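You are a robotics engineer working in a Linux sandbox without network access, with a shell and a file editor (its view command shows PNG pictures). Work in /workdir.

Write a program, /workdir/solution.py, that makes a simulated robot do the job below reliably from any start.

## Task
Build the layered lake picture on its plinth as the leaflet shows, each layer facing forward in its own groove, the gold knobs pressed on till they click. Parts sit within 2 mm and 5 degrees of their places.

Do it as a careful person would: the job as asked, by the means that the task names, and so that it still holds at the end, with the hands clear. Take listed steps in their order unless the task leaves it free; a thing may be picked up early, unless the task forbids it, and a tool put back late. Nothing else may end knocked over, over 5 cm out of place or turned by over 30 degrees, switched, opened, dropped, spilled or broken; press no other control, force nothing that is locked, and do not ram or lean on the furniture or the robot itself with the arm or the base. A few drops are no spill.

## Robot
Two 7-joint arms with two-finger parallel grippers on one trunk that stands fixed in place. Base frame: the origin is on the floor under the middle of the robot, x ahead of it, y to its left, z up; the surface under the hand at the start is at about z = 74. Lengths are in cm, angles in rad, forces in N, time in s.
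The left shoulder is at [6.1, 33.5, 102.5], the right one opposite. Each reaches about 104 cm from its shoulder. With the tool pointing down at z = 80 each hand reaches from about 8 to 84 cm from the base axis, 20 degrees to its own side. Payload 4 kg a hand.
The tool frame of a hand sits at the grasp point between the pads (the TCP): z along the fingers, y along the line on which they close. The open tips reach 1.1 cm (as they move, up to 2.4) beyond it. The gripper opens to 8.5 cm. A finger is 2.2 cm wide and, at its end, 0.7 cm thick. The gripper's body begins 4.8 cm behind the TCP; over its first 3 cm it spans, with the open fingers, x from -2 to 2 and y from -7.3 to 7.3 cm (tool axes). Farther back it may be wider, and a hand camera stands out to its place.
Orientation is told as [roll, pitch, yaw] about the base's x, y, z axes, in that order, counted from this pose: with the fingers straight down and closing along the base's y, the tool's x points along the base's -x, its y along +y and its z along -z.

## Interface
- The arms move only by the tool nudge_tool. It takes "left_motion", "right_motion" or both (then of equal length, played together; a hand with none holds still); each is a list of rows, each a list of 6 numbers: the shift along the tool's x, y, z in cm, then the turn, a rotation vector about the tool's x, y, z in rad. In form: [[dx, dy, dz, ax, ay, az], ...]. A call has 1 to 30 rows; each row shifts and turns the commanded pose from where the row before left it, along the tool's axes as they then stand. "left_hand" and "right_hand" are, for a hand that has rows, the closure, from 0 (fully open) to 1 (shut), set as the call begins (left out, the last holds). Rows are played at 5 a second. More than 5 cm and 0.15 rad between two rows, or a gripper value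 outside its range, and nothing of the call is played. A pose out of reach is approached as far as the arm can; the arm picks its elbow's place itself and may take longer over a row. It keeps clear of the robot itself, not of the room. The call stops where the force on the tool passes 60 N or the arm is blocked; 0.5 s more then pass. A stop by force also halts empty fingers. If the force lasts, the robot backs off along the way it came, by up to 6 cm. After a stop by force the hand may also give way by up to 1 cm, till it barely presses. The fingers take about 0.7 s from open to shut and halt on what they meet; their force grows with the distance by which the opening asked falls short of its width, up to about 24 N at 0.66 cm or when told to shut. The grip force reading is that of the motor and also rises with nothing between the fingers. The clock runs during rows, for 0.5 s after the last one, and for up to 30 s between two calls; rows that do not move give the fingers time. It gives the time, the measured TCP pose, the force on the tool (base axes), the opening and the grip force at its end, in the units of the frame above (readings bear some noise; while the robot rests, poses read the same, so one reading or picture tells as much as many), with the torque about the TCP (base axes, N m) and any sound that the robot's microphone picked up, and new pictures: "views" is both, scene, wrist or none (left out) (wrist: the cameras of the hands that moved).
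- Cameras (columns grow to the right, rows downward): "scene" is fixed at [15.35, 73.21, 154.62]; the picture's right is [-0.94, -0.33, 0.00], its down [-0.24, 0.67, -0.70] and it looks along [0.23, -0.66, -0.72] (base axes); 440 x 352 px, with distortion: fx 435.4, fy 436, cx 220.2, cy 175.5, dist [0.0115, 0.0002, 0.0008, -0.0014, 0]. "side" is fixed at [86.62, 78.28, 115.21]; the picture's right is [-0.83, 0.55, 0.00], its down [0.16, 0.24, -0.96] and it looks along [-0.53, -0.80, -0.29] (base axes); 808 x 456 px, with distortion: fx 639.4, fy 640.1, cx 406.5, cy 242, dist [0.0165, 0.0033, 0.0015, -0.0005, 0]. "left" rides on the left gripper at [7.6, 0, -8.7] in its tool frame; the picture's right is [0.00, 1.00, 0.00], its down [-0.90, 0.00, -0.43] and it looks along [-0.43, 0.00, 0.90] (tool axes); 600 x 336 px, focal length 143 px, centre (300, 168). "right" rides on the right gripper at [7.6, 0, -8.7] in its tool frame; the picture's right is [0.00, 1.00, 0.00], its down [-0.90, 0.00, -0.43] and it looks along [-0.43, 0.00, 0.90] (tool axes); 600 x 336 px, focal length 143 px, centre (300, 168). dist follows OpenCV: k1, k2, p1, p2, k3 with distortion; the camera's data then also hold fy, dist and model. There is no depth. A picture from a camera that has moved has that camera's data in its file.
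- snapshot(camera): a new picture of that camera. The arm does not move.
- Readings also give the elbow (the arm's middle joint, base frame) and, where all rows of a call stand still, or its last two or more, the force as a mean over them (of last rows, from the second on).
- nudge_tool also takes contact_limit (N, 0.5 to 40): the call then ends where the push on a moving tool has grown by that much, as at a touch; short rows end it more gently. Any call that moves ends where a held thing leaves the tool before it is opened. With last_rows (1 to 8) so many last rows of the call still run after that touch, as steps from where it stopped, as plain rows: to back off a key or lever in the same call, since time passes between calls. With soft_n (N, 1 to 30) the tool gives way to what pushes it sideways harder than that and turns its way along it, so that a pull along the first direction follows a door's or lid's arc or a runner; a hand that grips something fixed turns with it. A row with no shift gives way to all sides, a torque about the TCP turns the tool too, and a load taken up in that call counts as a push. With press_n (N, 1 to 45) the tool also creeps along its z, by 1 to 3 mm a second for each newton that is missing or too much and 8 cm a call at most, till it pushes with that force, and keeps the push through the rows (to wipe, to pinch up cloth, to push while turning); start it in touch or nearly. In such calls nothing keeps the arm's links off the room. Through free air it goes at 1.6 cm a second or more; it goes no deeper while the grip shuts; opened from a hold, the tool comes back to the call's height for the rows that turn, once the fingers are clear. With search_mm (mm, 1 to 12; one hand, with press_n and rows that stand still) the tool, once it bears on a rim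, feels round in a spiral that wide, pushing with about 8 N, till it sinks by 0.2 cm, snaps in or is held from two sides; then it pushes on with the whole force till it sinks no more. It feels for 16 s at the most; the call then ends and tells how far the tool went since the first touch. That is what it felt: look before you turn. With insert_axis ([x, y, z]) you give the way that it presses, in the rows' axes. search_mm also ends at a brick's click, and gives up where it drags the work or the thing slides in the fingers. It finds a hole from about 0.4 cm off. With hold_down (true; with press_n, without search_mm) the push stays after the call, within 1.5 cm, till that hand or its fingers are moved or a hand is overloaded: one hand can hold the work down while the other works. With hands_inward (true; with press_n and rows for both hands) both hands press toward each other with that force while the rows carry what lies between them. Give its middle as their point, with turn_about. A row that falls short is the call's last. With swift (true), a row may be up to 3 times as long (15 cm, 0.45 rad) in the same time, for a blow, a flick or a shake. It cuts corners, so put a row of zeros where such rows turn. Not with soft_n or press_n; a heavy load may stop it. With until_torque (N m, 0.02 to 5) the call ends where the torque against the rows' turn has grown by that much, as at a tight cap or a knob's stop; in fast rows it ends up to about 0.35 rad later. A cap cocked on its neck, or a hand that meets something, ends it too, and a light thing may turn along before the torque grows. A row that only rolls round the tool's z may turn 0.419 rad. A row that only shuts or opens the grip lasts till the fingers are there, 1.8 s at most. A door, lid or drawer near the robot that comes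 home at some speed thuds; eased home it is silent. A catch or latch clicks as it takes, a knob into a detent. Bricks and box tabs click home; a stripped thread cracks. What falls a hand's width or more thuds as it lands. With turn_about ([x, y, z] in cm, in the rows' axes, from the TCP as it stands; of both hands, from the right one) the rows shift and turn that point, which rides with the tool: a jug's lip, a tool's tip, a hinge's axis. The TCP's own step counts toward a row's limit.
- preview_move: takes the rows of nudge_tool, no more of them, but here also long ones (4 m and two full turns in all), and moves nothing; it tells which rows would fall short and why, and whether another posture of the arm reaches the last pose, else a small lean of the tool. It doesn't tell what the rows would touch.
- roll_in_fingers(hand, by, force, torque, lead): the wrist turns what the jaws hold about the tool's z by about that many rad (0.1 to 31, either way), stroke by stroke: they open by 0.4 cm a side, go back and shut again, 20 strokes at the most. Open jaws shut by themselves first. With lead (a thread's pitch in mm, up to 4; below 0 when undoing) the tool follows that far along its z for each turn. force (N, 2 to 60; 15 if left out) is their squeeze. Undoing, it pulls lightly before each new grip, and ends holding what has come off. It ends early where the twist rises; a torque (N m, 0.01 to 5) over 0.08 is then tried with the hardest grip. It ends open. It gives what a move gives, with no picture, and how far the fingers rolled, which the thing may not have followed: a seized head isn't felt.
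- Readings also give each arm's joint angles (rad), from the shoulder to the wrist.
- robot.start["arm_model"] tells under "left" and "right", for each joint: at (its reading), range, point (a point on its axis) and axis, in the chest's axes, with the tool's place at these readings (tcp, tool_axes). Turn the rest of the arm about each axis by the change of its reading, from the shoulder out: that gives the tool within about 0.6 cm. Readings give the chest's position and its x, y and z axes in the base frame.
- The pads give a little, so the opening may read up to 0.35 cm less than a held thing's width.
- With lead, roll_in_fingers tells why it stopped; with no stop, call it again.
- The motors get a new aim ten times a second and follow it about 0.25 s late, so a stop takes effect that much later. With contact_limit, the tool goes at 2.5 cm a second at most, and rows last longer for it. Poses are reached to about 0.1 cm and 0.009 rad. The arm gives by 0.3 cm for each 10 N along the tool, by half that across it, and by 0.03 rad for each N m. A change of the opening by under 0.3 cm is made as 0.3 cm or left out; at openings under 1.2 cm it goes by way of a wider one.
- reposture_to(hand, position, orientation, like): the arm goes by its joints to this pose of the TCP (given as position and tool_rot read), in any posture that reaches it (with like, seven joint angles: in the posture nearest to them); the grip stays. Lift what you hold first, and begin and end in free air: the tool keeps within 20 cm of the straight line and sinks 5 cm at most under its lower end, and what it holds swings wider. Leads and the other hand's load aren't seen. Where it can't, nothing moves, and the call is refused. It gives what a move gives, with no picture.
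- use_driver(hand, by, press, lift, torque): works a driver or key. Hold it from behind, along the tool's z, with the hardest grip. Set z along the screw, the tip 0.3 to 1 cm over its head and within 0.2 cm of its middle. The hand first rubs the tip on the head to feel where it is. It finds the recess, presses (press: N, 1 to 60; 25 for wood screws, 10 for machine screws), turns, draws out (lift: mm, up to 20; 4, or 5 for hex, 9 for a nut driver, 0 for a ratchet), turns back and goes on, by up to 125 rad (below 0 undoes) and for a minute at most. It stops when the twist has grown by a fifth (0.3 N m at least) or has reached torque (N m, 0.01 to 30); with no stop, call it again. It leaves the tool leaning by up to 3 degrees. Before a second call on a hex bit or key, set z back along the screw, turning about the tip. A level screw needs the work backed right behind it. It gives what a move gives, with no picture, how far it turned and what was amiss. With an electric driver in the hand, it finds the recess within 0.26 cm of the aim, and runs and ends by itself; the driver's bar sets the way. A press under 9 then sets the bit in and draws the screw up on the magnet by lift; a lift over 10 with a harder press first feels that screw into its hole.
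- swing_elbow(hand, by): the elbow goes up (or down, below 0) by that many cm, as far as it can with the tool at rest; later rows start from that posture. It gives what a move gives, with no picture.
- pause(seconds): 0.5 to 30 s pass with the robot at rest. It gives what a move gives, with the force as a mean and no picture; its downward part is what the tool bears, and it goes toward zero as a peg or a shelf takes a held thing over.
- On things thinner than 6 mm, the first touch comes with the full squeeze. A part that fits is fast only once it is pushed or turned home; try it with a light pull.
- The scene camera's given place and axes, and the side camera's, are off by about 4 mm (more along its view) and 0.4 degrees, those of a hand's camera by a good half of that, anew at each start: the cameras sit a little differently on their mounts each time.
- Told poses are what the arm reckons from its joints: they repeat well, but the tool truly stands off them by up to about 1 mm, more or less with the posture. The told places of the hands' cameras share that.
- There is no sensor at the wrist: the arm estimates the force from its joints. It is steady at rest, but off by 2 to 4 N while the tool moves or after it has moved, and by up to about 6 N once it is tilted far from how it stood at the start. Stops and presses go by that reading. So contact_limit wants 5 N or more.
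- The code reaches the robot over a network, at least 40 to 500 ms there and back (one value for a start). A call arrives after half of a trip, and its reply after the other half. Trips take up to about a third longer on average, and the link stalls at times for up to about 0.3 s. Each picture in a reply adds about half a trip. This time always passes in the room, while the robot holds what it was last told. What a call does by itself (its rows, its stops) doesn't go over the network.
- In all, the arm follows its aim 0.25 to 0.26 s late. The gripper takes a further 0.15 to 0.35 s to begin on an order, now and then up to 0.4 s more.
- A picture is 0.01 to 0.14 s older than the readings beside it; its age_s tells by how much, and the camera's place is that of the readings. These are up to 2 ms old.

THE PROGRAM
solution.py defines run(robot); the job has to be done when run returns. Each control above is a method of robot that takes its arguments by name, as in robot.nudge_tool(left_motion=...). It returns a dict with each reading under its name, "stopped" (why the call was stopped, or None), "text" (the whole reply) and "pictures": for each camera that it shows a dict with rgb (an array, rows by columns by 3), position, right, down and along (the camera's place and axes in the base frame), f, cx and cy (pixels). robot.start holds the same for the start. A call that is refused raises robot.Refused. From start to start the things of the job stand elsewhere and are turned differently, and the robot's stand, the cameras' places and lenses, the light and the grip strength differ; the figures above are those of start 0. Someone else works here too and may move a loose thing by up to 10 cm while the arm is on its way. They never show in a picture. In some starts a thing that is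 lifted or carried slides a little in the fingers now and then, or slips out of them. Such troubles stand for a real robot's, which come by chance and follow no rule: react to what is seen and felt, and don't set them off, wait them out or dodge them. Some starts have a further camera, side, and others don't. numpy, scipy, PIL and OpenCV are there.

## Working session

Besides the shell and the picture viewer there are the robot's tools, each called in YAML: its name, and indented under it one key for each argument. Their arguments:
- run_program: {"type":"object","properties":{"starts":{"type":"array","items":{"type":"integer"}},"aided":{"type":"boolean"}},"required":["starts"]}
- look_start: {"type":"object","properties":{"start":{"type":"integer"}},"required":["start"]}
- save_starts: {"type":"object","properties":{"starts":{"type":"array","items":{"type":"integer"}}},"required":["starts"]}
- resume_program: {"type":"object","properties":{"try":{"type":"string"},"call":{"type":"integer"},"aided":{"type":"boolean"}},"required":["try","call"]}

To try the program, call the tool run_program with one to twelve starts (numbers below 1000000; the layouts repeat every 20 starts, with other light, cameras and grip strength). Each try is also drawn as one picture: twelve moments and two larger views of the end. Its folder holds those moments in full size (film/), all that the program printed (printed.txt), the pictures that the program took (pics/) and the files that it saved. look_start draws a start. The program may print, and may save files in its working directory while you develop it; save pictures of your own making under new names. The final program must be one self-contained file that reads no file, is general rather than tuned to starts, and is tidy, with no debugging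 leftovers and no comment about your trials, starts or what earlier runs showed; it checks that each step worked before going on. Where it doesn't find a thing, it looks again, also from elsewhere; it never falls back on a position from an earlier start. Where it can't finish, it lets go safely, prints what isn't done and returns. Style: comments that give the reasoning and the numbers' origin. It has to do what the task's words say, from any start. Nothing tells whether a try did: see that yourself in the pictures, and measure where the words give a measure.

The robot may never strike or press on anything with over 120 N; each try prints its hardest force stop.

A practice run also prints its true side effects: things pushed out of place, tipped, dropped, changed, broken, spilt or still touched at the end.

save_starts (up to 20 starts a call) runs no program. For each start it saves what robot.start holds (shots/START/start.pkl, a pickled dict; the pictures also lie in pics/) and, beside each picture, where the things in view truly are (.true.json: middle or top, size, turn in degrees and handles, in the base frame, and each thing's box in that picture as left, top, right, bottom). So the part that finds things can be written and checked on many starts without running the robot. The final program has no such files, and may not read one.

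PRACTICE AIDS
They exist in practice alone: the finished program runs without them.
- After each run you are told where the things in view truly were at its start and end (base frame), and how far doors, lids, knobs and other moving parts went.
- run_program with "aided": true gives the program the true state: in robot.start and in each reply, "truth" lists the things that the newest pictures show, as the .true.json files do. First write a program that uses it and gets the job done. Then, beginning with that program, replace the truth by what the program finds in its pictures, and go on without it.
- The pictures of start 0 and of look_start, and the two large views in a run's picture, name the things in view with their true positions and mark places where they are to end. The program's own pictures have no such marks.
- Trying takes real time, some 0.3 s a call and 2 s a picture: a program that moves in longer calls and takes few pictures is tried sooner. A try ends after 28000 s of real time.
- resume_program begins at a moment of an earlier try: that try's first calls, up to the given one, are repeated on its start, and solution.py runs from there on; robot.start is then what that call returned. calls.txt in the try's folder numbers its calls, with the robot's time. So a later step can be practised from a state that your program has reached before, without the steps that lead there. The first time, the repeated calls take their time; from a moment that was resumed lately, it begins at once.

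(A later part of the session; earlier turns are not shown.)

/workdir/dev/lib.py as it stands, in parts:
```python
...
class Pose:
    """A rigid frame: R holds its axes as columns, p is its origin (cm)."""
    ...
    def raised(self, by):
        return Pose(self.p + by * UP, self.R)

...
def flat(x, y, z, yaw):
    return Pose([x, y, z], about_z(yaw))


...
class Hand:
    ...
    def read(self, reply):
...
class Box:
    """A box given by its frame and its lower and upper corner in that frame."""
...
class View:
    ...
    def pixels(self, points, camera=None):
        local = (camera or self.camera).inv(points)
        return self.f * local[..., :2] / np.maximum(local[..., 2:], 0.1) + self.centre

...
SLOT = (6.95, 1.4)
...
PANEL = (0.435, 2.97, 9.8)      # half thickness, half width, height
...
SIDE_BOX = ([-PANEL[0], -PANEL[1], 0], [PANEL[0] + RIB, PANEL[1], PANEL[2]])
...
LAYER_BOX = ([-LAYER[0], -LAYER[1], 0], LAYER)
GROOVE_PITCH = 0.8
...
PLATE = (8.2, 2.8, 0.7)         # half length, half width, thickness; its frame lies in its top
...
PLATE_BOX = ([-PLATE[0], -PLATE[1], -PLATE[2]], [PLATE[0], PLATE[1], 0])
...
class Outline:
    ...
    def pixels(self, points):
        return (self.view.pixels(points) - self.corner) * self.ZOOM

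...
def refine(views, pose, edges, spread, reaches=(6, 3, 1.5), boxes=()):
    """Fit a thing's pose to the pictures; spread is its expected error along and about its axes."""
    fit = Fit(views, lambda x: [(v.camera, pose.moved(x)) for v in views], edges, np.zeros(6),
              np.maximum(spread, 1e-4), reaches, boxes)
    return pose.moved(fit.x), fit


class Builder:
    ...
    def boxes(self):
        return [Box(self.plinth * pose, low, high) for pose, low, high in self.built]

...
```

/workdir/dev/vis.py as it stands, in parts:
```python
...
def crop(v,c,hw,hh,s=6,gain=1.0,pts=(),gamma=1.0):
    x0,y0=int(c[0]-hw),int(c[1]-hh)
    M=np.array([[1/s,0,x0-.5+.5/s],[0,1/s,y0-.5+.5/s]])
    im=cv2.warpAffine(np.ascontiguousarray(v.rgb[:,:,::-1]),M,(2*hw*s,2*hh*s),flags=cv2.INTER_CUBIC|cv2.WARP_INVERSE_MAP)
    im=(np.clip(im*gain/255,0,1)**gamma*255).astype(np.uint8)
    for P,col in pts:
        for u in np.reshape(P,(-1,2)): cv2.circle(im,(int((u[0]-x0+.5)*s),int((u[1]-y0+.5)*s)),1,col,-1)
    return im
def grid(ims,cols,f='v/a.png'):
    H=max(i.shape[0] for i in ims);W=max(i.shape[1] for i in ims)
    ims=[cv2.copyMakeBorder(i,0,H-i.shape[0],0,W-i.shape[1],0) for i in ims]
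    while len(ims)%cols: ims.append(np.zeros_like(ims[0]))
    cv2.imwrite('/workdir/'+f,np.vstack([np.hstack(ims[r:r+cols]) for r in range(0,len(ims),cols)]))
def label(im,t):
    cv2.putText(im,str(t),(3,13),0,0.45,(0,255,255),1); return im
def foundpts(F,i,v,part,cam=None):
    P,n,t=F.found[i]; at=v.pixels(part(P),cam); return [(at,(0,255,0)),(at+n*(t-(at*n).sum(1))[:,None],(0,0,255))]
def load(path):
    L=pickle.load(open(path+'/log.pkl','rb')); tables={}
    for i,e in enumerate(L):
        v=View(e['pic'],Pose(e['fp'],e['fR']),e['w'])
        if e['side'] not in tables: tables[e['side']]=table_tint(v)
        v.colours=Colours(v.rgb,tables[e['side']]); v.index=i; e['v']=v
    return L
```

```bash
cd /workdir; cat >> dev/vis.py <<'E'
def tpose(e,name,z=None,k=0):
    t=[t for t in e['truth'] if t['name']==name][k]; c=t['centre']
    return flat(c[0],c[1],c[2] if z is None else z,np.radians(t['yaw']))
def builder(s,nlayers=7,plate=False):
    class R: pass
    r=R(); r.start=pickle.load(open(f'/workdir/shots/{int(s)%20}/start.pkl','rb')); b=Builder(r)
    for k in (-1,1):
        slot=flat(k*SLOT[0],SLOT[1],0,np.pi*(k>0)); b.built.append((slot,*SIDE_BOX)); b.marks.append((slot,top_edges))
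    for k in range(nlayers): b.built.append((Pose([0,SLOT[1]+GROOVE_PITCH*(3-k),0]),*LAYER_BOX))
    if plate: seat=Pose([0,SLOT[1],PANEL[2]+PLATE[2]]); b.built.append((seat,*PLATE_BOX)); b.marks=[(seat,fitted_plate_edges)]
    return b
E
cat > dev/t44.py <<'E'
exec(open('/workdir/dev/vis.py').read())
ims=[]
for s,i,n,box in ((211,47,6,LAYER_BOX),(211,43,5,LAYER_BOX),(216,52,7,PLATE_BOX),(216,60,7,PLATE_BOX)):
    L=load(f'runs/021_start{s}'); e=L[i]; v=e['v']; b=builder(s,n); b.plinth=tpose(e,'picture plinth',76.4)
    held=v.tool*(Pose([0,0,9.2],np.diag([1,-1,-1.])) if box is LAYER_BOX else Pose([0,0,0.6],np.diag([1,-1,-1.])))
    pose,F=refine([v],b.plinth,b.edges,[0.5,0.5,0.05,0,0,0.05],boxes=b.boxes()+[Box(held,*box)])
    print(s,i,F.x,F.count,F.sought)
    ims.append(label(crop(v,v.pixels(b.plinth.raised(4).p),100,70,4,1.2,foundpts(F,0,v,pose)),f'{s} {i}'))
grid(ims,2)
E
python3 dev/t44.py
```

```text
211 47 [ 0.15 -0.03  0.   -0.   -0.   -0.01] 77 100
211 43 [-0.03 -0.04  0.   -0.    0.   -0.01] 90 117
216 52 [ 0.09  0.14  0.04 -0.    0.   -0.02] 27 49
216 60 [ 0.03  0.07  0.06 -0.    0.   -0.  ] 39 65
```

View /workdir/v/a.png

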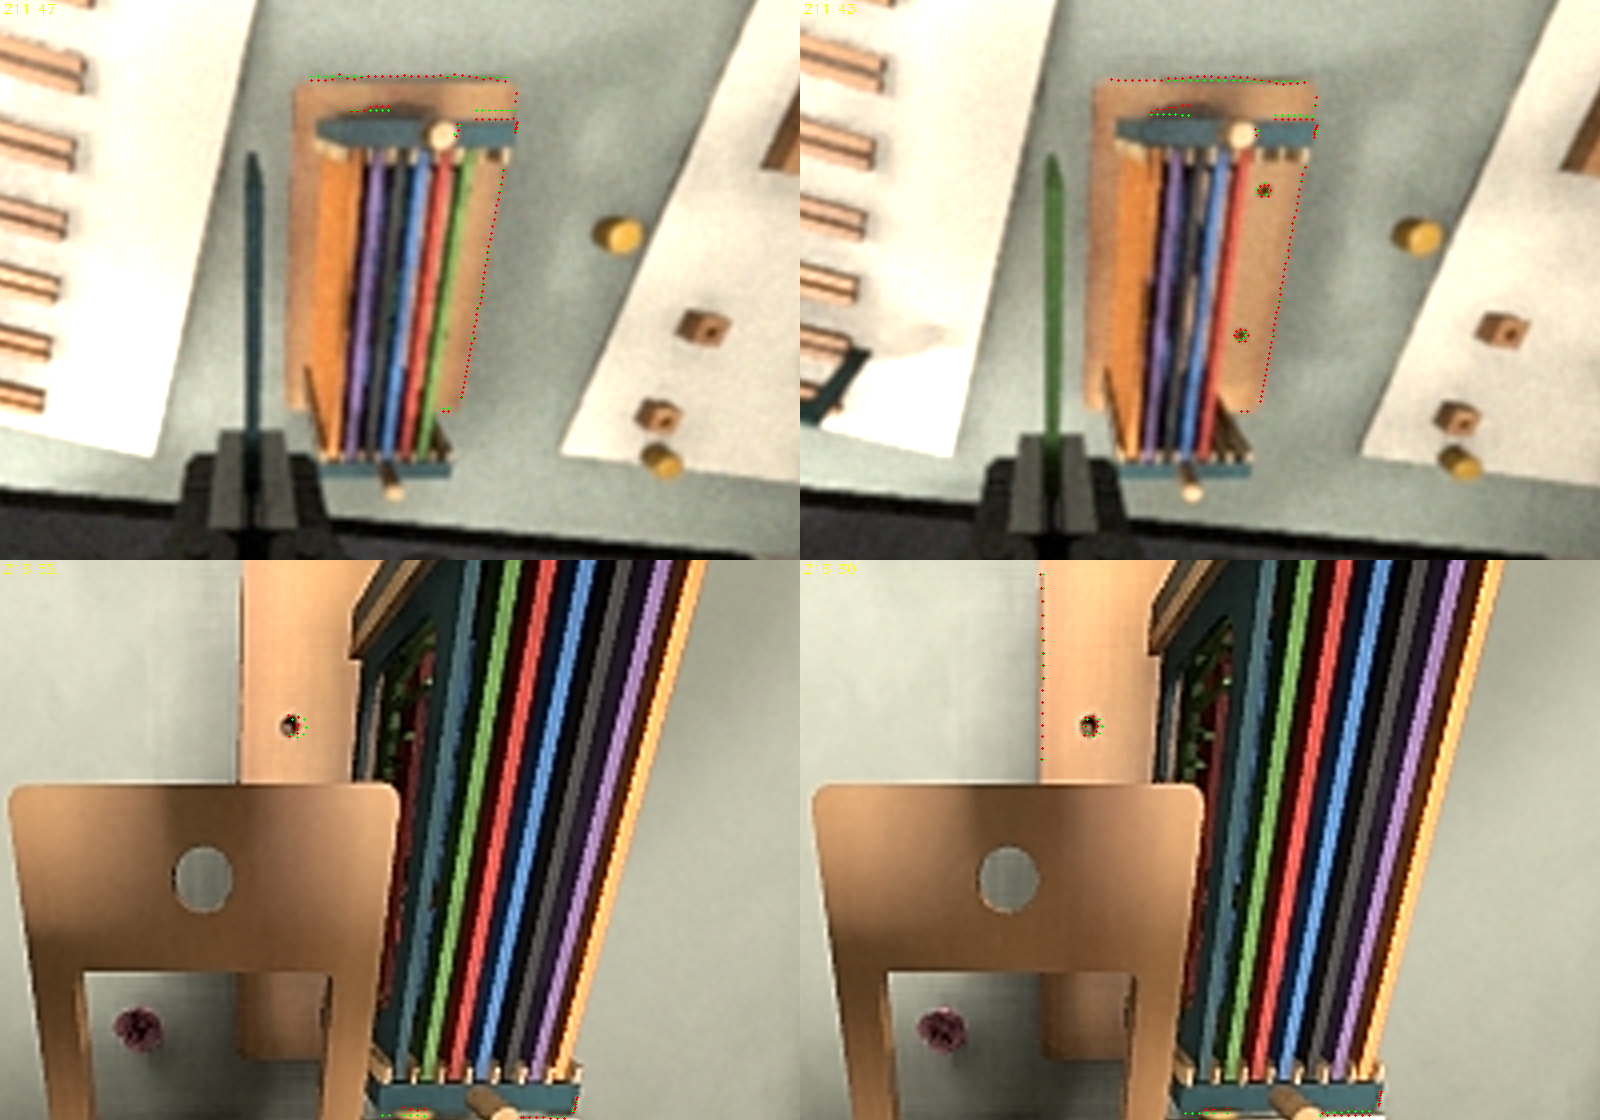

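```bash
cd /workdir && ls && wc -l src/* && ls dev runs 2>/dev/null | head -150
```

```text
__pycache__
dev
pics
runs
shots
solution.py
src
start0
v
   94 src/a_head.py
  308 src/b_arm.py
  213 src/c_view.py
  136 src/d_models.py
  190 src/e_plan.py
  258 src/f_small.py
  390 src/m_builder.py
  369 src/n_small.py
 1958 total
dev:
b.sh
base.py
e1.py
e10.py
e11.py
e12.py
e2.py
e3.py
e4.py
e5.py
e6.py
e7.py
e8.py
e9.py
kin.py
lay.py
lib.py
lint.py
mk.sh
mont.py
n.sh
rec.py
rect.py
res.py
slides.py
small.pkl
t1.py
t10.py
t11.py
t12.py
t13.py
t14.py
t15.py
t16.py
t17.py
t18.py
t19.py
t2.py
t20.py
t21.py
t22.py
t23.py
t24.py
t25.py
t26.py
t27.py
t28.py
t29.py
t3.py
t30.py
t31.py
t32.py
t33.py
t34.py
t35.py
t36.py
t37.py
t38.py
t39.py
t4.py
t40.py
t41.py
t42.py
t43.py
t44.py
t5.py
t6.py
t7.py
t8.py
t9.py
vis.py

runs:
002_start0
003_start0
004_start0
005_start0
006_start13
006_start18
006_start2
006_start6
007_start0
007_start13
007_start6
008_start0
008_start13
008_start6
009_start10
009_start13
009_start15
009_start18
009_start2
009_start6
010_start10
010_start13
010_start15
010_start18
010_start2
010_start6
011_start22
011_start24
011_start26
011_start30
011_start33
011_start35
011_start37
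011_start38
012_start22
012_start24
012_start33
012_start37
012_start46
012_start55
012_start58
013_start37
014_start37
015_start13
015_start15
015_start18
015_start2
015_start24
015_start37
015_start4
015_start6
016_start1
016_start10
016_start13
016_start15
016_start18
016_start2
016_start22
016_start24
016_start33
016_start6
016_start7
016_start8
017_start10
017_start13
017_start18
017_start2
017_start22
017_start24
017_start6
018_start1
018_start2
018_start21
018_start41
019_start100
019_start101
```

```bash
cd /workdir && cat src/a_head.py src/b_arm.py
```

```text
from contextlib import suppress

import cv2
import numpy as np
from scipy import ndimage
from scipy.optimize import linear_sum_assignment
from scipy.spatial.transform import Rotation

UP = np.array([0.0, 0.0, 1.0])
HAND_DOWN = np.diag([-1.0, 1.0, -1.0])      # tool axes at roll = pitch = yaw = 0


class Trouble(Exception):
    """A step did not work, and may be tried afresh."""


class Lost(Trouble):
    """The carried part is no longer in the fingers."""


class Awkward(Trouble):
    """This hand can't get at something; the other one may."""


class GiveUp(Exception):
    """A step did not work, and another try would not help."""


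FAILURES = (Trouble, ValueError, IndexError, cv2.error)     # the others arise where a picture shows nothing to fit


def unit(v):
    v = np.asarray(v, float)
    return v / np.linalg.norm(v)


def turn(vector):
    return cv2.Rodrigues(np.asarray(vector, float))[0]


def turn_of(matrix):
    return Rotation.from_matrix(matrix).as_rotvec()


def about_z(angle):
    return turn([0.0, 0.0, angle])


def wrap(angle):
    return (angle + np.pi) % (2 * np.pi) - np.pi


class Pose:
    """A rigid frame: R holds its axes as columns, p is its origin (cm)."""

    def __init__(self, p=(0, 0, 0), R=None):
        self.p = np.array(p, float)
        self.R = np.eye(3) if R is None else np.array(R, float)

    def __mul__(self, other):
        return Pose(self.p + self.R @ other.p, self.R @ other.R)

    def __call__(self, points):
        return np.asarray(points, float) @ self.R.T + self.p

    @property
    def inv(self):
        return Pose(-self.R.T @ self.p, self.R.T)

    @property
    def yaw(self):
        return np.arctan2(self.R[1, 0], self.R[0, 0])

    def shifted(self, by):
        return Pose(self.p + by, self.R)

    def raised(self, by):
        return Pose(self.p + by * UP, self.R)

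    def at_height(self, z):
        return Pose([self.p[0], self.p[1], z], self.R)

    def moved(self, step):
        """Shifted and turned along its own axes by a 6-vector."""
        return self * Pose(step[:3], turn(step[3:]))


def flat(x, y, z, yaw):
    return Pose([x, y, z], about_z(yaw))


def hand_down(p, yaw, lean=0.0):
    """Fingers down. The camera lies toward yaw + 180 degrees; a lean lowers it."""
    return Pose(p, about_z(yaw) @ HAND_DOWN @ turn([0, -lean, 0]))


# ---------------------------------------------------------------- arms

class Chain:
    """Kinematics of one arm, from the model given with the start."""

    def __init__(self, start, side):
        model = start["arm_model"][side]
        chest = Pose(start["chest position"], np.array(start["chest axes"]).T)
        self.q0 = np.array(model["at"])
        self.limits = np.array(model["range"])
        self.points = chest(model["point"])
        self.axes = np.array([unit(chest.R @ a) for a in model["axis"]])
        axes = Rotation.from_matrix(np.array(model["tool_axes"]).T).as_matrix()
        self.tool = chest * Pose(model["tcp"], axes)
        self.wrist = np.linalg.norm(self.tool.p - self.points[5])
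        # Shoulder to wrist, with the elbow still bent by half a radian.
        self.span = 0.968 * np.linalg.norm(np.diff(self.points[1::2], axis=0), axis=1).sum()

    def ceiling(self, pose):
        """The greatest height at which the arm can hold the tool over this place."""
        wrist = pose.p - self.wrist * pose.R[:, 2] - self.points[1]
        rise = self.span ** 2 - wrist[0] ** 2 - wrist[1] ** 2
        return pose.p[2] - wrist[2] + np.sqrt(rise) if rise > 0 else -np.inf

    def forward(self, q):
        R, t, points, axes = np.eye(3), np.zeros(3), [], []
        for point, axis, angle in zip(self.points, self.axes, q - self.q0):
            points.append(R @ point + t)
            axes.append(R @ axis)
            step = turn(axis * angle)
            t = t + R @ (point - step @ point)
            R = R @ step
        return Pose(t, R) * self.tool, np.array(points), np.array(axes)

    def error(self, pose, q):
        """The way from the tool to the pose, and the Jacobian; 30 cm count as one radian."""
        now, points, axes = self.forward(q)
        error = np.r_[(pose.p - now.p) / 30, cv2.Rodrigues(pose.R @ now.R.T)[0].ravel()]
        return error, np.vstack([np.cross(axes, now.p - points).T / 30, axes.T])

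    def solve(self, pose, q):
        """Newton steps from q; the third joint (the elbow's swing) stays as it is."""
        q = np.array(q, float)
        for _ in range(30):
            error, J = self.error(pose, q)
            if np.linalg.norm(error) < 5e-4:
                return q
            J[:, 2] = 0
            step = np.linalg.solve(J.T @ J + 1e-4 * np.eye(7), J.T @ error)
            q += step * min(1.0, 0.6 / np.abs(step).max())
        return None

    def follow(self, poses, q):
        """The joints after these poses, moving as little as they can, as rows move them.

        None if a joint comes near its stop or the arm nearly stretches or straightens its wrist.
        """
        q = np.array(q, float)
        least = min(0.12, self.room(q) - 0.01)
        for pose in poses:
            for _ in range(2):
                error, J = self.error(pose, q)
                q += J.T @ np.linalg.solve(J @ J.T + 1e-4 * np.eye(6), error)
            if np.linalg.norm(error) > 0.03 or self.room(q) < least or q[3] < 0.3:
                return None
        return q

    def room(self, q):
        """Least distance of a joint from its stop (rad). The elbow needs far less: the pose fixes its bend."""
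        return np.minimum(q - self.limits[:, 0], (self.limits[:, 1] - q) * [1, 1, 1, 6, 1, 1, 1]).min()

    def posture(self, pose, swings=(0.0, 0.3, -0.3, 0.6, -0.6), margin=0.15):
        """An elbow-up posture that reaches the pose with room at all stops, or None."""
        wrist = pose.p - self.wrist * pose.R[:, 2] - self.points[0]
        heading = np.arctan2(wrist[1], wrist[0])
        roll = (heading - pose.yaw) * self.axes[0][2]
        for swing in swings:
            q = self.solve(pose, [heading * self.axes[0][2], 0.6, swing, 1.5, 0, 1.1, -roll])
            if q is not None and self.room(wrap(q)) > margin and q[5] > 0.15 and abs(q[4]) < 2.0:
                return wrap(q)
        return None


class Hand:
    """One arm with its gripper and camera."""

    def __init__(self, robot, side):
        self.robot, self.side = robot, side
        self.chain = Chain(robot.start, side)
        self.closure = 0.0
        self.fix = Pose()             # the camera's true frame within the told one
        self.safe = CLEAR             # the height at which hand and load pass over everything
        self.origin = None            # where it gripped what it holds, and with what opening it came
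        self.table = None             # the table's tint in this camera
        self.bias = np.zeros(3)       # the tool's place by the camera's reading, less that by its own
        self.read(robot.start)
        self.aim = self.pose          # the commanded pose, from which rows count
        self.sure = True              # False where a touch has left the aim only roughly known

    def read(self, reply):
        side = self.side
        self.reply = reply
        R = Rotation.from_euler("xyz", reply[side + "_tool_rot"]).as_matrix() @ HAND_DOWN
        self.pose = Pose(reply[side + "_position"] + self.bias, R)
        self.q = np.array(reply[side + "_joint angles"])
        self.force = np.array(reply[side + "_force"])
        self.width = reply[side + "_gripper_width"]

    def call(self, control, **arguments):
        try:
            self.read(getattr(self.robot, control)(**arguments))
        except self.robot.Refused as why:
            raise Trouble("the %s arm refused a move: %s" % (self.side, why))

    def play(self, poses, opening=None, **options):
        """Send the poses as rows. Returns why the call stopped, or None."""
        if opening is not None:
            self.closure = float(np.clip(1 - opening / 8.5, 0, 1))
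        for first in range(0, len(poses), 30):
            rows, last = [], self.aim
            for pose in poses[first:first + 30]:
                step = last.inv * pose
                rows.append([float(v) for v in np.r_[step.p, turn_of(step.R)]])
                last = pose
            arguments = {self.side + "_motion": rows, **options}
            if opening is not None and first == 0:
                arguments[self.side + "_hand"] = self.closure
            self.call("nudge_tool", **arguments)
            self.aim = last
            if self.reply["stopped"] or "press_n" in options or "soft_n" in options:
                self.aim, self.sure = self.pose, False
            if self.reply["stopped"]:
                return self.reply["stopped"]
        return None

    def line(self, goal, step=4.0, start=None):
        """Poses on the straight way to the goal, at most step cm and 0.147 rad apart."""
        start = start or self.aim
        swing = turn_of(start.R.T @ goal.R)
        n = int(max(1, np.ceil(np.linalg.norm(goal.p - start.p) / step - 1e-6),
                    np.ceil(np.linalg.norm(swing) / 0.147)))
        return [Pose(start.p + (goal.p - start.p) * k / n, start.R @ turn(swing * k / n))
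                for k in range(1, n + 1)]

    def check(self, stopped):
        if stopped and "left the tool" in stopped:
            self.origin = None
            raise Lost("the part slipped out of the %s hand" % self.side)
        if stopped:
            raise Trouble("the %s hand %s" % (self.side, stopped))

    def arrive(self, stopped):
        """Check a move through free air, and keep the aim in step with the readings."""
        self.check(stopped)
        for _ in range(2):
            off = self.aim.inv * self.pose
            off = np.r_[off.p, turn_of(off.R)]
            short = self.sure and (np.linalg.norm(off[:3]) > 0.4 or np.linalg.norm(off[3:]) > 0.02)
            if not short:
                self.aim = self.aim.moved(off * (0.4 if self.sure else 1.0))
                self.sure = True
                return
            self.check(self.play([self.aim] * 3))         # it may only be lagging
        self.aim, self.sure = self.pose, False
        raise Awkward("the %s hand fell short of its aim" % self.side)

    def lower(self, z, step=0.4, force=6):
        """Straight down to this height, or till something bears. Returns whether it did."""
        stopped = self.play(self.line(self.aim.at_height(z), step), contact_limit=force)
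        if stopped and "as much as was asked" not in stopped:
            self.check(stopped)
        return bool(stopped)

    def touch(self, z):
        """Lower a held part so slowly that it won't be pushed along in the pads. Returns the height reached."""
        self.lower(z, 0.1, 5)
        return self.pose.p[2]

    def feed(self, aim, rim, end, shifts):
        """Lower a part past a rim, down to the end (both heights of the TCP). Returns whether it went in.

        Where it lands on the rim it is lifted, and tried again at the next shift.
        """
        ahead = about_z(aim.yaw)
        for shift in shifts:
            self.move(self.aim.at_height(rim + 0.35), aim.shifted(ahead @ shift).at_height(rim + 0.35))
            # 0.35 cm too deep means about 4 N, whatever the force reading does.
            self.lower(rim - 0.35, 0.15, 5)
            if self.pose.p[2] < rim - 0.15 and self.touch(end) < rim - 0.6 * (rim - end):
                note("  fed", shift, self.pose.p - aim.p, "%.2f %.2f" % (rim - self.pose.p[2], rim - end))
                return True
            note("  miss", shift, self.pose.p - aim.p, "%.2f" % (rim - self.pose.p[2]))
        return False

    def press(self, force, rows=5, **options):
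        """Push straight down with this force, however the tool leans. Returns whether something clicked."""
        down = (self.aim.R.T @ -UP).tolist()
        stopped = self.play([self.aim] * rows, press_n=force, insert_axis=down, **options)
        if stopped and "left the tool" in stopped:
            self.check(stopped)
        return any(sound in str(self.reply.get("heard")) for sound in ("snap", "click"))

    def move(self, *legs, opening=None, **options):
        """Straight moves that end in free air; a leg is a pose or (pose, cm per row)."""
        poses = []
        for leg in legs:
            goal, step = leg if isinstance(leg, tuple) else (leg, 4.0)
            poses += self.line(goal, step, poses[-1] if poses else None)
        self.arrive(self.play(poses, opening, **options))

    def route(self, goal, height, start, q):
        """Rows up to the height, across and down, and the joints after them; None if there are none.

        The tool turns about the vertical the short way, or the long way if a joint forbids that.
        Far out, the way sinks under the height as far as the arm's length demands.
        """
        def lowered(pose):
            return pose.at_height(min(pose.p[2], max(self.chain.ceiling(pose), min(start.p[2], goal.p[2]))))

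        first, over = (pose.at_height(max(height, pose.p[2])) for pose in (start, goal))
        up = self.line(lowered(first), start=start) if lowered(first).p[2] > start.p[2] else []
        down = self.line(goal, start=lowered(over)) if lowered(over).p[2] > goal.p[2] else []
        whole = over.R @ first.R.T
        short = np.arctan2(whole[1, 0] - whole[0, 1], whole[0, 0] + whole[1, 1])
        tilt = turn_of((about_z(short) @ first.R).T @ over.R)
        way = max(np.linalg.norm(over.p - first.p), np.linalg.norm(lowered(over).p - lowered(first).p))
        for spin in (short, short - np.copysign(2 * np.pi, short)):
            n = int(max(1, np.ceil(way / 4.0), np.ceil((abs(spin) + np.linalg.norm(tilt)) / 0.145)))
            rows = list(up)
            for k in np.arange(1, n + 1) / n:
                pose = Pose(first.p + (over.p - first.p) * k, about_z(spin * k) @ first.R @ turn(tilt * k))
                rows += self.line(lowered(pose), 4.9, rows[-1] if rows else start)
            rows += down or self.line(goal, start=rows[-1])[int(np.allclose(goal.p, rows[-1].p)):]
            end = self.chain.follow(rows, q)
            if end is not None:
                return rows, end
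        return None

    def travel(self, goal, height=0.0, opening=None):
        """Go to the goal by way of the height; by the joints where rows can't do it."""
        if abs(self.q[2]) > 1.0:              # rows let the elbow drift sideways over time
            self.call("swing_elbow", hand=self.side, by=30)
        way = self.route(goal, height, self.aim, self.q)
        if way:
            self.arrive(self.play(way[0], opening))
            return

        def high(pose):                       # going by the joints, the tool may sink by some cm on the way
            return pose.at_height(max(pose.p[2], min(height + 4, self.chain.ceiling(pose))))

        # The change of posture ends over the goal, or nearer to the place where the arm has most freedom.
        inward = (self.chain.points[1] * [1, 0.7, 0] + [36, 0, 0] - goal.p) * [1, 1, 0]
        for share in (0, 0.3, 0.6, 1):
            via = high(goal.shifted(share * inward))
            q = self.chain.posture(via)
            if q is not None and (share == 0 or self.route(goal, height, via, q)):
                self.move(high(self.aim), opening=opening)
                self.reposture(via, q)
                self.arrive(self.play(self.route(goal, height, via, q)[0] if share else self.line(goal)))
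                return
        raise Awkward("out of the %s hand's reach" % self.side)

    def reposture(self, goal, q):
        angles = Rotation.from_matrix(goal.R @ HAND_DOWN).as_euler("xyz")
        self.call("reposture_to", hand=self.side, position=(goal.p - self.bias).tolist(),
                  orientation=angles.tolist(), like=q.tolist())
        self.aim = self.pose if self.reply["stopped"] else goal
        self.arrive(self.reply["stopped"])

    def grip(self, opening):
        """Drive the fingers to this opening (cm) and wait for them."""
        self.play([self.aim], opening)
        return self.width

    def pinch(self, width):
        """Close on a frail thing in the least steps there are (0.3 cm, about 12 N) till it is held."""
        for opening in np.arange(width + 0.24, width - 1.1, -0.31):
            self.play([self.aim] * 3, opening)
            if self.reply[self.side + "_gripper_force"] > 11:
                break
        return self.width

    def let_go(self, opening, rise):
        self.grip(opening)
        self.origin, self.safe = None, CLEAR
        self.move(self.aim.raised(rise))

    def feel(self, pose, point, depth):
        """Lower the shut fingertips, turned as in the pose, on a point. Returns how far over it they stop."""
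        # Of leaning fingers only the lower edge touches.
        tip = [-np.clip(8 * pose.R[2, 0], -1.0, 1.0), 0, finger_reach(0)]
        over = pose.shifted(point - pose(tip))
        self.move(over.raised(1.5), opening=0)
        self.grip(0)
        return self.touch(over.p[2] - depth) - over.p[2]

    def look(self):
        """A picture. Its camera pose is the finest reading there is, so it also trims the others."""
        view = View(self.robot.snapshot(camera=self.side)["pictures"][self.side], self.fix, self.width)
        if self.table is None:
            self.table = table_tint(view)
        view.colours = Colours(view.rgb, self.table)
        trim = 0.3 * (view.tool.p - self.pose.p)
        self.bias = self.bias + trim
        self.aim, self.pose = self.aim.shifted(trim), self.pose.shifted(trim)
        return view
```

```bash
cd /workdir && cat src/c_view.py src/d_models.py
```

```text
# ---------------------------------------------------------------- pictures

# The hand camera's nominal place on the tool (from the robot's description).
MOUNT = Pose([7.56, 0.0, -8.73], np.array([[0, 1, 0], [-0.9025, 0, -0.4307], [-0.4307, 0, 0.9025]]).T)


def finger_reach(opening):
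    """How far the tips stand beyond the TCP; they move on an arc as they shut."""
    return 2.4 - 1.3 * (max(opening, 0.0) / 8.5) ** 2.6


class Box:
    """A box given by its frame and its lower and upper corner in that frame."""

    def __init__(self, pose, low, high):
        self.pose, self.low, self.high = pose, np.array(low, float), np.array(high, float)

    def hides(self, eye, points, grow=0.0):
        """Whether the box, grown all round, lies between the eye above and each point under its top."""
        back = self.pose.inv
        a = back(eye)
        ray = back(points) - a
        ray[np.abs(ray) < 1e-9] = 1e-9
        t0, t1 = (self.low - grow - a) / ray, (self.high + grow - a) / ray
        enter, leave = np.minimum(t0, t1).max(1), np.maximum(t0, t1).min(1)
        top = self.pose((self.low + self.high) / 2)[2] + np.abs(self.pose.R[2]) @ (self.high - self.low) / 2
        return (enter < leave) & (enter < 1) & (leave > 0) & (points[:, 2] < top - 0.15)

    def distance(self, points):
        local = self.pose.inv(points)
        return np.linalg.norm(np.maximum(0, np.maximum(self.low - local, local - self.high)), axis=1)


class View:
    """A hand camera's picture. fix is the camera's true frame within the told one."""

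    def __init__(self, picture, fix, opening):
        axes = np.array([picture["right"], picture["down"], picture["along"]], float).T
        self.told = Pose(picture["position"], Rotation.from_matrix(axes).as_matrix())
        self.camera = self.told * fix
        self.tool = self.told * MOUNT.inv
        self.opening = opening
        self.f = float(picture["f"])
        self.centre = np.array([picture["cx"] - 0.5, picture["cy"] - 0.5])   # as array indices
        self.rgb = np.asarray(picture["rgb"], np.float32)
        if picture.get("dist") is not None:
            (cx, cy), fy = self.centre, picture.get("fy", self.f)
            self.rgb = cv2.undistort(self.rgb, np.array([[self.f, 0, cx], [0, fy, cy], [0, 0, 1]]),
                                     np.array(picture["dist"], float), None,
                                     np.array([[self.f, 0, cx], [0, self.f, cy], [0, 0, 1]]))

    def pixels(self, points, camera=None):
        local = (camera or self.camera).inv(points)
        return self.f * local[..., :2] / np.maximum(local[..., 2:], 0.1) + self.centre

    def rays(self, pixels):
        plane = (np.asarray(pixels, float) - self.centre) / self.f
        return np.concatenate([plane, np.ones_like(plane[..., :1])], -1) @ self.camera.R.T

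    def on_level(self, pixels, z):
        rays = self.rays(pixels)
        return self.camera.p + rays * (z - self.camera.p[2]) / rays[..., 2:]

    def sample(self, pixels, image=None):
        pixels = np.asarray(pixels, np.float32)
        grid = pixels.reshape(pixels.shape[0], -1, 2)
        image = self.rgb if image is None else image
        out = cv2.remap(image, grid, None, cv2.INTER_LINEAR, borderMode=cv2.BORDER_REPLICATE)
        return out.reshape(pixels.shape[:-1] + image.shape[2:])

    def inside(self, pixels, margin=3):
        height, width = self.rgb.shape[:2]
        return (pixels > margin).all(-1) & (pixels < [width - 1 - margin, height - 1 - margin]).all(-1)

    def shows(self, points, boxes=(), grow=0.25):
        """Whether points are in the picture, and hidden neither by the gripper nor by boxes."""
        half, tip = self.opening / 2, finger_reach(self.opening)
        gripper = [Box(self.tool, [-1.1, half, -3], [1.1, half + 1.3, tip]),
                   Box(self.tool, [-1.1, -half - 1.3, -3], [1.1, -half, tip]),
                   Box(self.tool, [-2, -7.3, -12], [2, 7.3, tip - 3.7])]
        seen = self.inside(self.pixels(points))
        for box in [*gripper, *boxes]:
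            seen &= ~box.hides(self.camera.p, points, grow)
        return seen


def woodness(rgb):
    """Red over green, which shade hardly changes: wood 0.16, board 0.02, table -0.03."""
    return (rgb[..., 0] - rgb[..., 1]) / (rgb[..., 0] + rgb[..., 1] + 12)


def lightness(rgb):
    return np.log(rgb.sum(-1) + 20)


def any_change(rgb):
    return np.log(rgb + 10)


def ink(rgb):
    """High for what is dyed or dark, low for the white board."""
    return (rgb.max(-1) - 2 * rgb.min(-1)) / 100


class Edges:
    """Points on a part's edges, each with the edge's direction and the way out of the part.

    cue maps colours to a number that falls by at least drop from inside to outside,
    or to three numbers of which one changes by that much.
    """

    def __init__(self, points, along, out, cue, drop):
        self.points = np.asarray(points, float).reshape(-1, 3)
        self.along = np.broadcast_to(along, self.points.shape)
        self.out = np.broadcast_to(out, self.points.shape)
        self.cue, self.drop = cue, drop

    def placed(self, pose):
        return Edges(pose(self.points), self.along @ pose.R.T, self.out @ pose.R.T, self.cue, self.drop)

    def only(self, keep):
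        return Edges(self.points[keep], self.along[keep], self.out[keep], self.cue, self.drop)


def segment(a, b, out, cue, drop, spacing=0.35):
    a, b = np.array(a, float), np.array(b, float)
    n = max(2, int(round(np.linalg.norm(b - a) / spacing)) + 1)
    return Edges(np.linspace(a, b, n), unit(b - a), np.array(out, float), cue, drop)


def circle(centre, radius, cue, drop, n=16):
    """A level circle; a negative radius makes it a hole."""
    angle = np.arange(n) * 2 * np.pi / n
    out = np.c_[np.cos(angle), np.sin(angle), np.zeros(n)]
    return Edges(np.array(centre) + abs(radius) * out, np.cross(UP, out), np.sign(radius) * out, cue, drop)


def measure(view, pose, edges, reach, boxes=(), screened=True):
    """Find the edges near where the pose puts them.

    Returns the model points found, their picture normals, how far along these they lie,
    and how many were looked for.
    """
    world = pose(edges.points)
    at = view.pixels(world)
    keep = view.shows(world, boxes) if screened else view.inside(at)
    if not keep.any():
        return np.zeros((0, 3)), np.zeros((0, 2)), np.zeros(0), 0
    world, at = world[keep], at[keep]
    along = view.pixels(world + 0.01 * edges.along[keep] @ pose.R.T) - at
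    along /= np.linalg.norm(along, axis=1, keepdims=True) + 1e-12
    normal = along[:, ::-1] * [1, -1]
    outward = view.pixels(world + 0.01 * edges.out[keep] @ pose.R.T) - at
    normal *= np.sign((normal * outward).sum(1, keepdims=True))
    steps = np.arange(-reach - 2.5, reach + 2.51, 0.5)
    line = at[:, None] + steps[:, None] * normal[:, None]
    profile = sum(view.sample(line + k * along[:, None]) for k in (-0.7, 0, 0.7)) / 3
    cue = edges.cue(profile)
    fall = cue[:, 3:-7] + cue[:, 2:-8] - cue[:, 7:-3] - cue[:, 8:-2]
    if fall.ndim == 3:
        fall = np.abs(fall).max(2)
    best = np.argmax(fall * (1 - 0.3 * (steps[5:-5] / reach) ** 2), 1)
    rows = np.arange(len(best))
    good = fall[rows, best] / 2 > edges.drop
    # Below a pixel: where the colour is half way between the two sides' colours.
    window = profile[rows[:, None], best[:, None] + np.arange(1, 10)]
    inner, outer = window[:, :2].mean(1), window[:, -2:].mean(1)
    change = outer - inner
    mix = ((window - inner[:, None]) * change[:, None]).sum(2) / ((change ** 2).sum(1)[:, None] + 1)
    centre = steps[best + 5]
    offset = centre + 1.75 - 0.5 * mix[:, 1:-1].sum(1)
    good &= np.abs(offset - centre) < 1.3
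    return edges.points[keep][good], normal[good], ((at * normal).sum(1) + offset)[good], int(keep.sum())


class Fit:
    """Moves a model's numbers x till its edges lie on those in the pictures.

    place(x) gives a (camera, part) pose for each view; edges(view, part) gives the edges to seek.
    spread is how far each number is expected to be from its first guess.
    """

    def __init__(self, views, place, edges, guess, spread, reaches=(6, 3, 1.5), boxes=(), screened=True):
        guess, spread = np.array(guess, float), np.array(spread, float)
        x = guess.copy()
        for reach in reaches:
            found, self.sought = [], 0
            for view, (camera, part) in zip(views, place(x)):
                seen_as = view.camera * camera.inv * part
                parts = [measure(view, seen_as, e, reach, boxes, screened) for e in edges(view, seen_as)]
                found.append([np.concatenate([p[i] for p in parts]) for i in range(3)])
                self.sought += sum(p[3] for p in parts)

            def misses(x):
                return np.concatenate([(view.pixels(part(points), camera) * normal).sum(1) - target
                                       for view, (camera, part), (points, normal, target)
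                                       in zip(views, place(x), found)])

            miss = misses(x)
            J = np.stack([(misses(x + d) - miss) * 1e3 for d in np.diag(spread) * 1e-3], 1)
            step = np.zeros(len(x))
            # Outliers lose their say step by step; 0.5 px is an edge point's worth.
            for scale in reach * np.array([1.0, 0.6, 0.4, 0.3, 0.3]):
                weight = 1 / (1 + ((miss + J @ step) / scale) ** 2) ** 2 / 0.5 ** 2
                normal_matrix = J.T @ (J * weight[:, None]) + np.eye(len(x))
                step = -np.linalg.solve(normal_matrix, J.T @ (weight * miss) + (x - guess) / spread)
            x = x + step * spread
        self.x, self.miss, self.found = x, misses(x), found
        self.error = np.sqrt(np.diag(np.linalg.inv(normal_matrix))) * spread
        self.count = int((np.abs(self.miss) < 0.8).sum())
        self.share = self.count / max(self.sought, 1)


# ---------------------------------------------------------------- the kit

PLINTH = (9.0, 5.4, 2.4)        # half length, half depth, height; its frame lies in its top
SLOT = (6.95, 1.4)
ROSE_HOLE = (4.0, -3.5)


def slab_edges(view, pose, half, height, cue, drop, way=1, corner=0.7, feet=True):
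    """The outline of a slab, or with way = -1 of a window in it.

    Each side of the outline is a top edge, or the foot of a wall that is in sight.
    """
    eye, edges = pose.inv(view.camera.p), []
    for axis in (0, 1):
        for sign in (-1, 1):
            out, along = sign * np.eye(3)[axis], np.eye(3)[1 - axis] * (half[1 - axis] - corner)
            wall = way * (eye @ out - half[axis]) * height / (eye[2] + height) * view.f / eye[2]
            # A wall under 3 px wide blurs into its top edge.
            if wall < 0.5 or (wall > 3 if feet else wall < 1.5):
                middle = out * half[axis] - UP * height * (wall > 3)
                edges.append(segment(middle - along, middle + along, way * out, cue, drop))
    return edges


def plinth_edges(view, pose):
    """The outline, and the rims of the dark slots and holes."""
    edges = slab_edges(view, pose, PLINTH[:2], PLINTH[2], woodness, 0.04)
    for sign in (-1, 1):
        x, y = sign * SLOT[0], SLOT[1]
        edges.append(circle([sign * ROSE_HOLE[0], ROSE_HOLE[1], 0], -0.32, any_change, 0.2, 8))
        for k in (-1, 1):
            edges.append(segment([x + k * 0.44, y - 1.6, 0], [x + k * 0.44, y + 1.6, 0], [-k, 0, 0], lightness, 0.2, 0.6))
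            edges.append(segment([x - 0.15, y + k * 2.03, 0], [x + 0.15, y + k * 2.03, 0], [0, -k, 0], lightness, 0.2))
    return edges


# A side's frame lies where its tenon leaves the panel; x is the way that its grooves face.
PANEL = (0.435, 2.97, 9.8)      # half thickness, half width, height
RIB, TENON, PIN, PIN_RADIUS = 0.52, 1.4, 1.8, 0.4
SIDE_BOX = ([-PANEL[0], -PANEL[1], 0], [PANEL[0] + RIB, PANEL[1], PANEL[2]])


def lack_of_red(rgb):
    return -np.log(rgb[..., 0] + 10)


def side_edges(view, pose):
    """The outline of the teal panel. Ribs cover its inner face, so that never counts as teal."""
    t, w, h = PANEL
    eye = pose.inv(view.camera.p)
    back, near = eye[0] < -t, np.sign(eye[1])
    end = abs(eye[1]) > w + 0.5

    def edge(a, b, out, spacing=0.35):
        return segment(a, b, out, lack_of_red, 0.15, spacing)

    edges = [edge([-t + 0.2, -near * w, h], [t - 0.2, -near * w, h], [0, -near, 0], 0.15)]
    if end:
        edges += [edge([t, near * w, 0.4], [t, near * w, h - 0.4], [1, 0, 0]),
                  edge([-t + 0.2, near * w, 0], [t - 0.2, near * w, 0], [0, 0, -1], 0.1),
                  segment([-t + 0.2, near * w, h], [t - 0.2, near * w, h], UP, any_change, 0.12, 0.1)]
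    if back:
        edges += [edge([-t, -w + 0.3, 0], [-t, w - 0.3, 0], [0, 0, -1]),
                  edge([-t, -near * w, 0.4], [-t, -near * w, h - 0.4], [0, -near, 0])]
    else:
        edges += [edge([-t, sign * 1.2, h], [-t, sign * (w - 0.2), h], [-1, 0, 0]) for sign in (-1, 1)]
        if end:
            edges.append(edge([-t, near * w, 0.4], [-t, near * w, h - 0.4], [-1, 0, 0]))
    return edges


def top_edges(view, pose):
    """What shows of a standing side from above: the teal top's outline and the pin's far rim."""
    t, w, h = PANEL
    eye = pose.inv(view.camera.p)
    rim = circle([0, 0, h + PIN], PIN_RADIUS, woodness, 0.06, 16)
    edges = [rim.only(rim.out @ eye < 1.5)]
    for sign in (-1, 1):
        if eye[0] > -t - 0.3:
            edges.append(segment([-t, sign * 1.5, h], [-t, sign * (w - 0.2), h], [-1, 0, 0], lack_of_red, 0.15, 0.2))
        if sign * eye[1] < w + 0.3:
            edges.append(segment([0.2 - t, sign * w, h], [t - 0.2, sign * w, h], [0, sign, 0], lack_of_red, 0.15, 0.08))
    return edges


# A layer's frame lies in the middle of its lower edge; its front faces -y, as the plinth's does.
LAYER = (6.45, 0.15, 9.6)       # half width, half thickness, height
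LAYER_BOX = ([-LAYER[0], -LAYER[1], 0], LAYER)
GROOVE_PITCH = 0.8
# The leaflet's order from the back to the front, each with its tint against the table's.
LAYERS = {"sky": (0.48, -0.67, -0.4), "mountain": (0.2, 0.3, -0.8), "pines": (0.02, -0.03, -1.2),
          "lake": (-0.42, 0.43, -0.7), "boat": (0.85, -0.08, -0.95), "reeds": (-0.15, -0.55, -0.4),
          "window": (-0.27, 0.04, -1.15)}


def layer_edges(view, pose):
    """The outline of a layer seen edge-on from above, where it stands out beyond the rack's rails."""
    w, t, h = LAYER
    eye = pose.inv(view.camera.p)
    edges = []
    for end in (-1, 1):
        edges.append(segment([end * w, -0.06, h], [end * w, 0.06, h], [end, 0, 0], ink, 0.2, 0.03))
        for face in (-1, 1):
            inner = [end * w, face * t, 2.5] if face * eye[1] > t else [end * 4.3, face * t, h]
            edges.append(segment(inner, [end * (w - 0.2), face * t, h - 0.05], [0, face, 0], ink, 0.2,
                                 np.linalg.norm(np.subtract(inner, [end * w, 0, h])) / 7))
    return edges


def layer_corner(view, pose):
    """Of a layer in the hand, the lower corner under the camera ends the outline."""
    end = np.sign(pose.inv(view.camera.p)[0])
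    return [segment([end * LAYER[0], -0.04, 0], [end * LAYER[0], 0.04, 0], [end, 0, 0], ink, 0.15, 0.02)]


RACK_PITCH = 3.8
PLATE = (8.2, 2.8, 0.7)         # half length, half width, thickness; its frame lies in its top
WINDOW = (5.6, 2.05)
PLATE_BOX = ([-PLATE[0], -PLATE[1], -PLATE[2]], [PLATE[0], PLATE[1], 0])


def plate_edges(view, pose, cue=woodness, drop=0.04, feet=True):
    return (slab_edges(view, pose, PLATE[:2], PLATE[2], cue, drop, 1, 0.5, feet)
            + slab_edges(view, pose, WINDOW, PLATE[2], cue, drop, -1, 0.5, feet))


def held_plate_edges(view, pose):
    """In the hand the plate may be seen against other wood."""
    return plate_edges(view, pose, any_change, 0.1) + [circle([s * SLOT[0], 0, 0], -0.44, any_change, 0.15) for s in (-1, 1)]


def fitted_plate_edges(view, pose):
    """On the frame the feet of the plate's walls are lost against the layers, so only top edges count."""
    return plate_edges(view, pose, any_change, 0.12, False)
```

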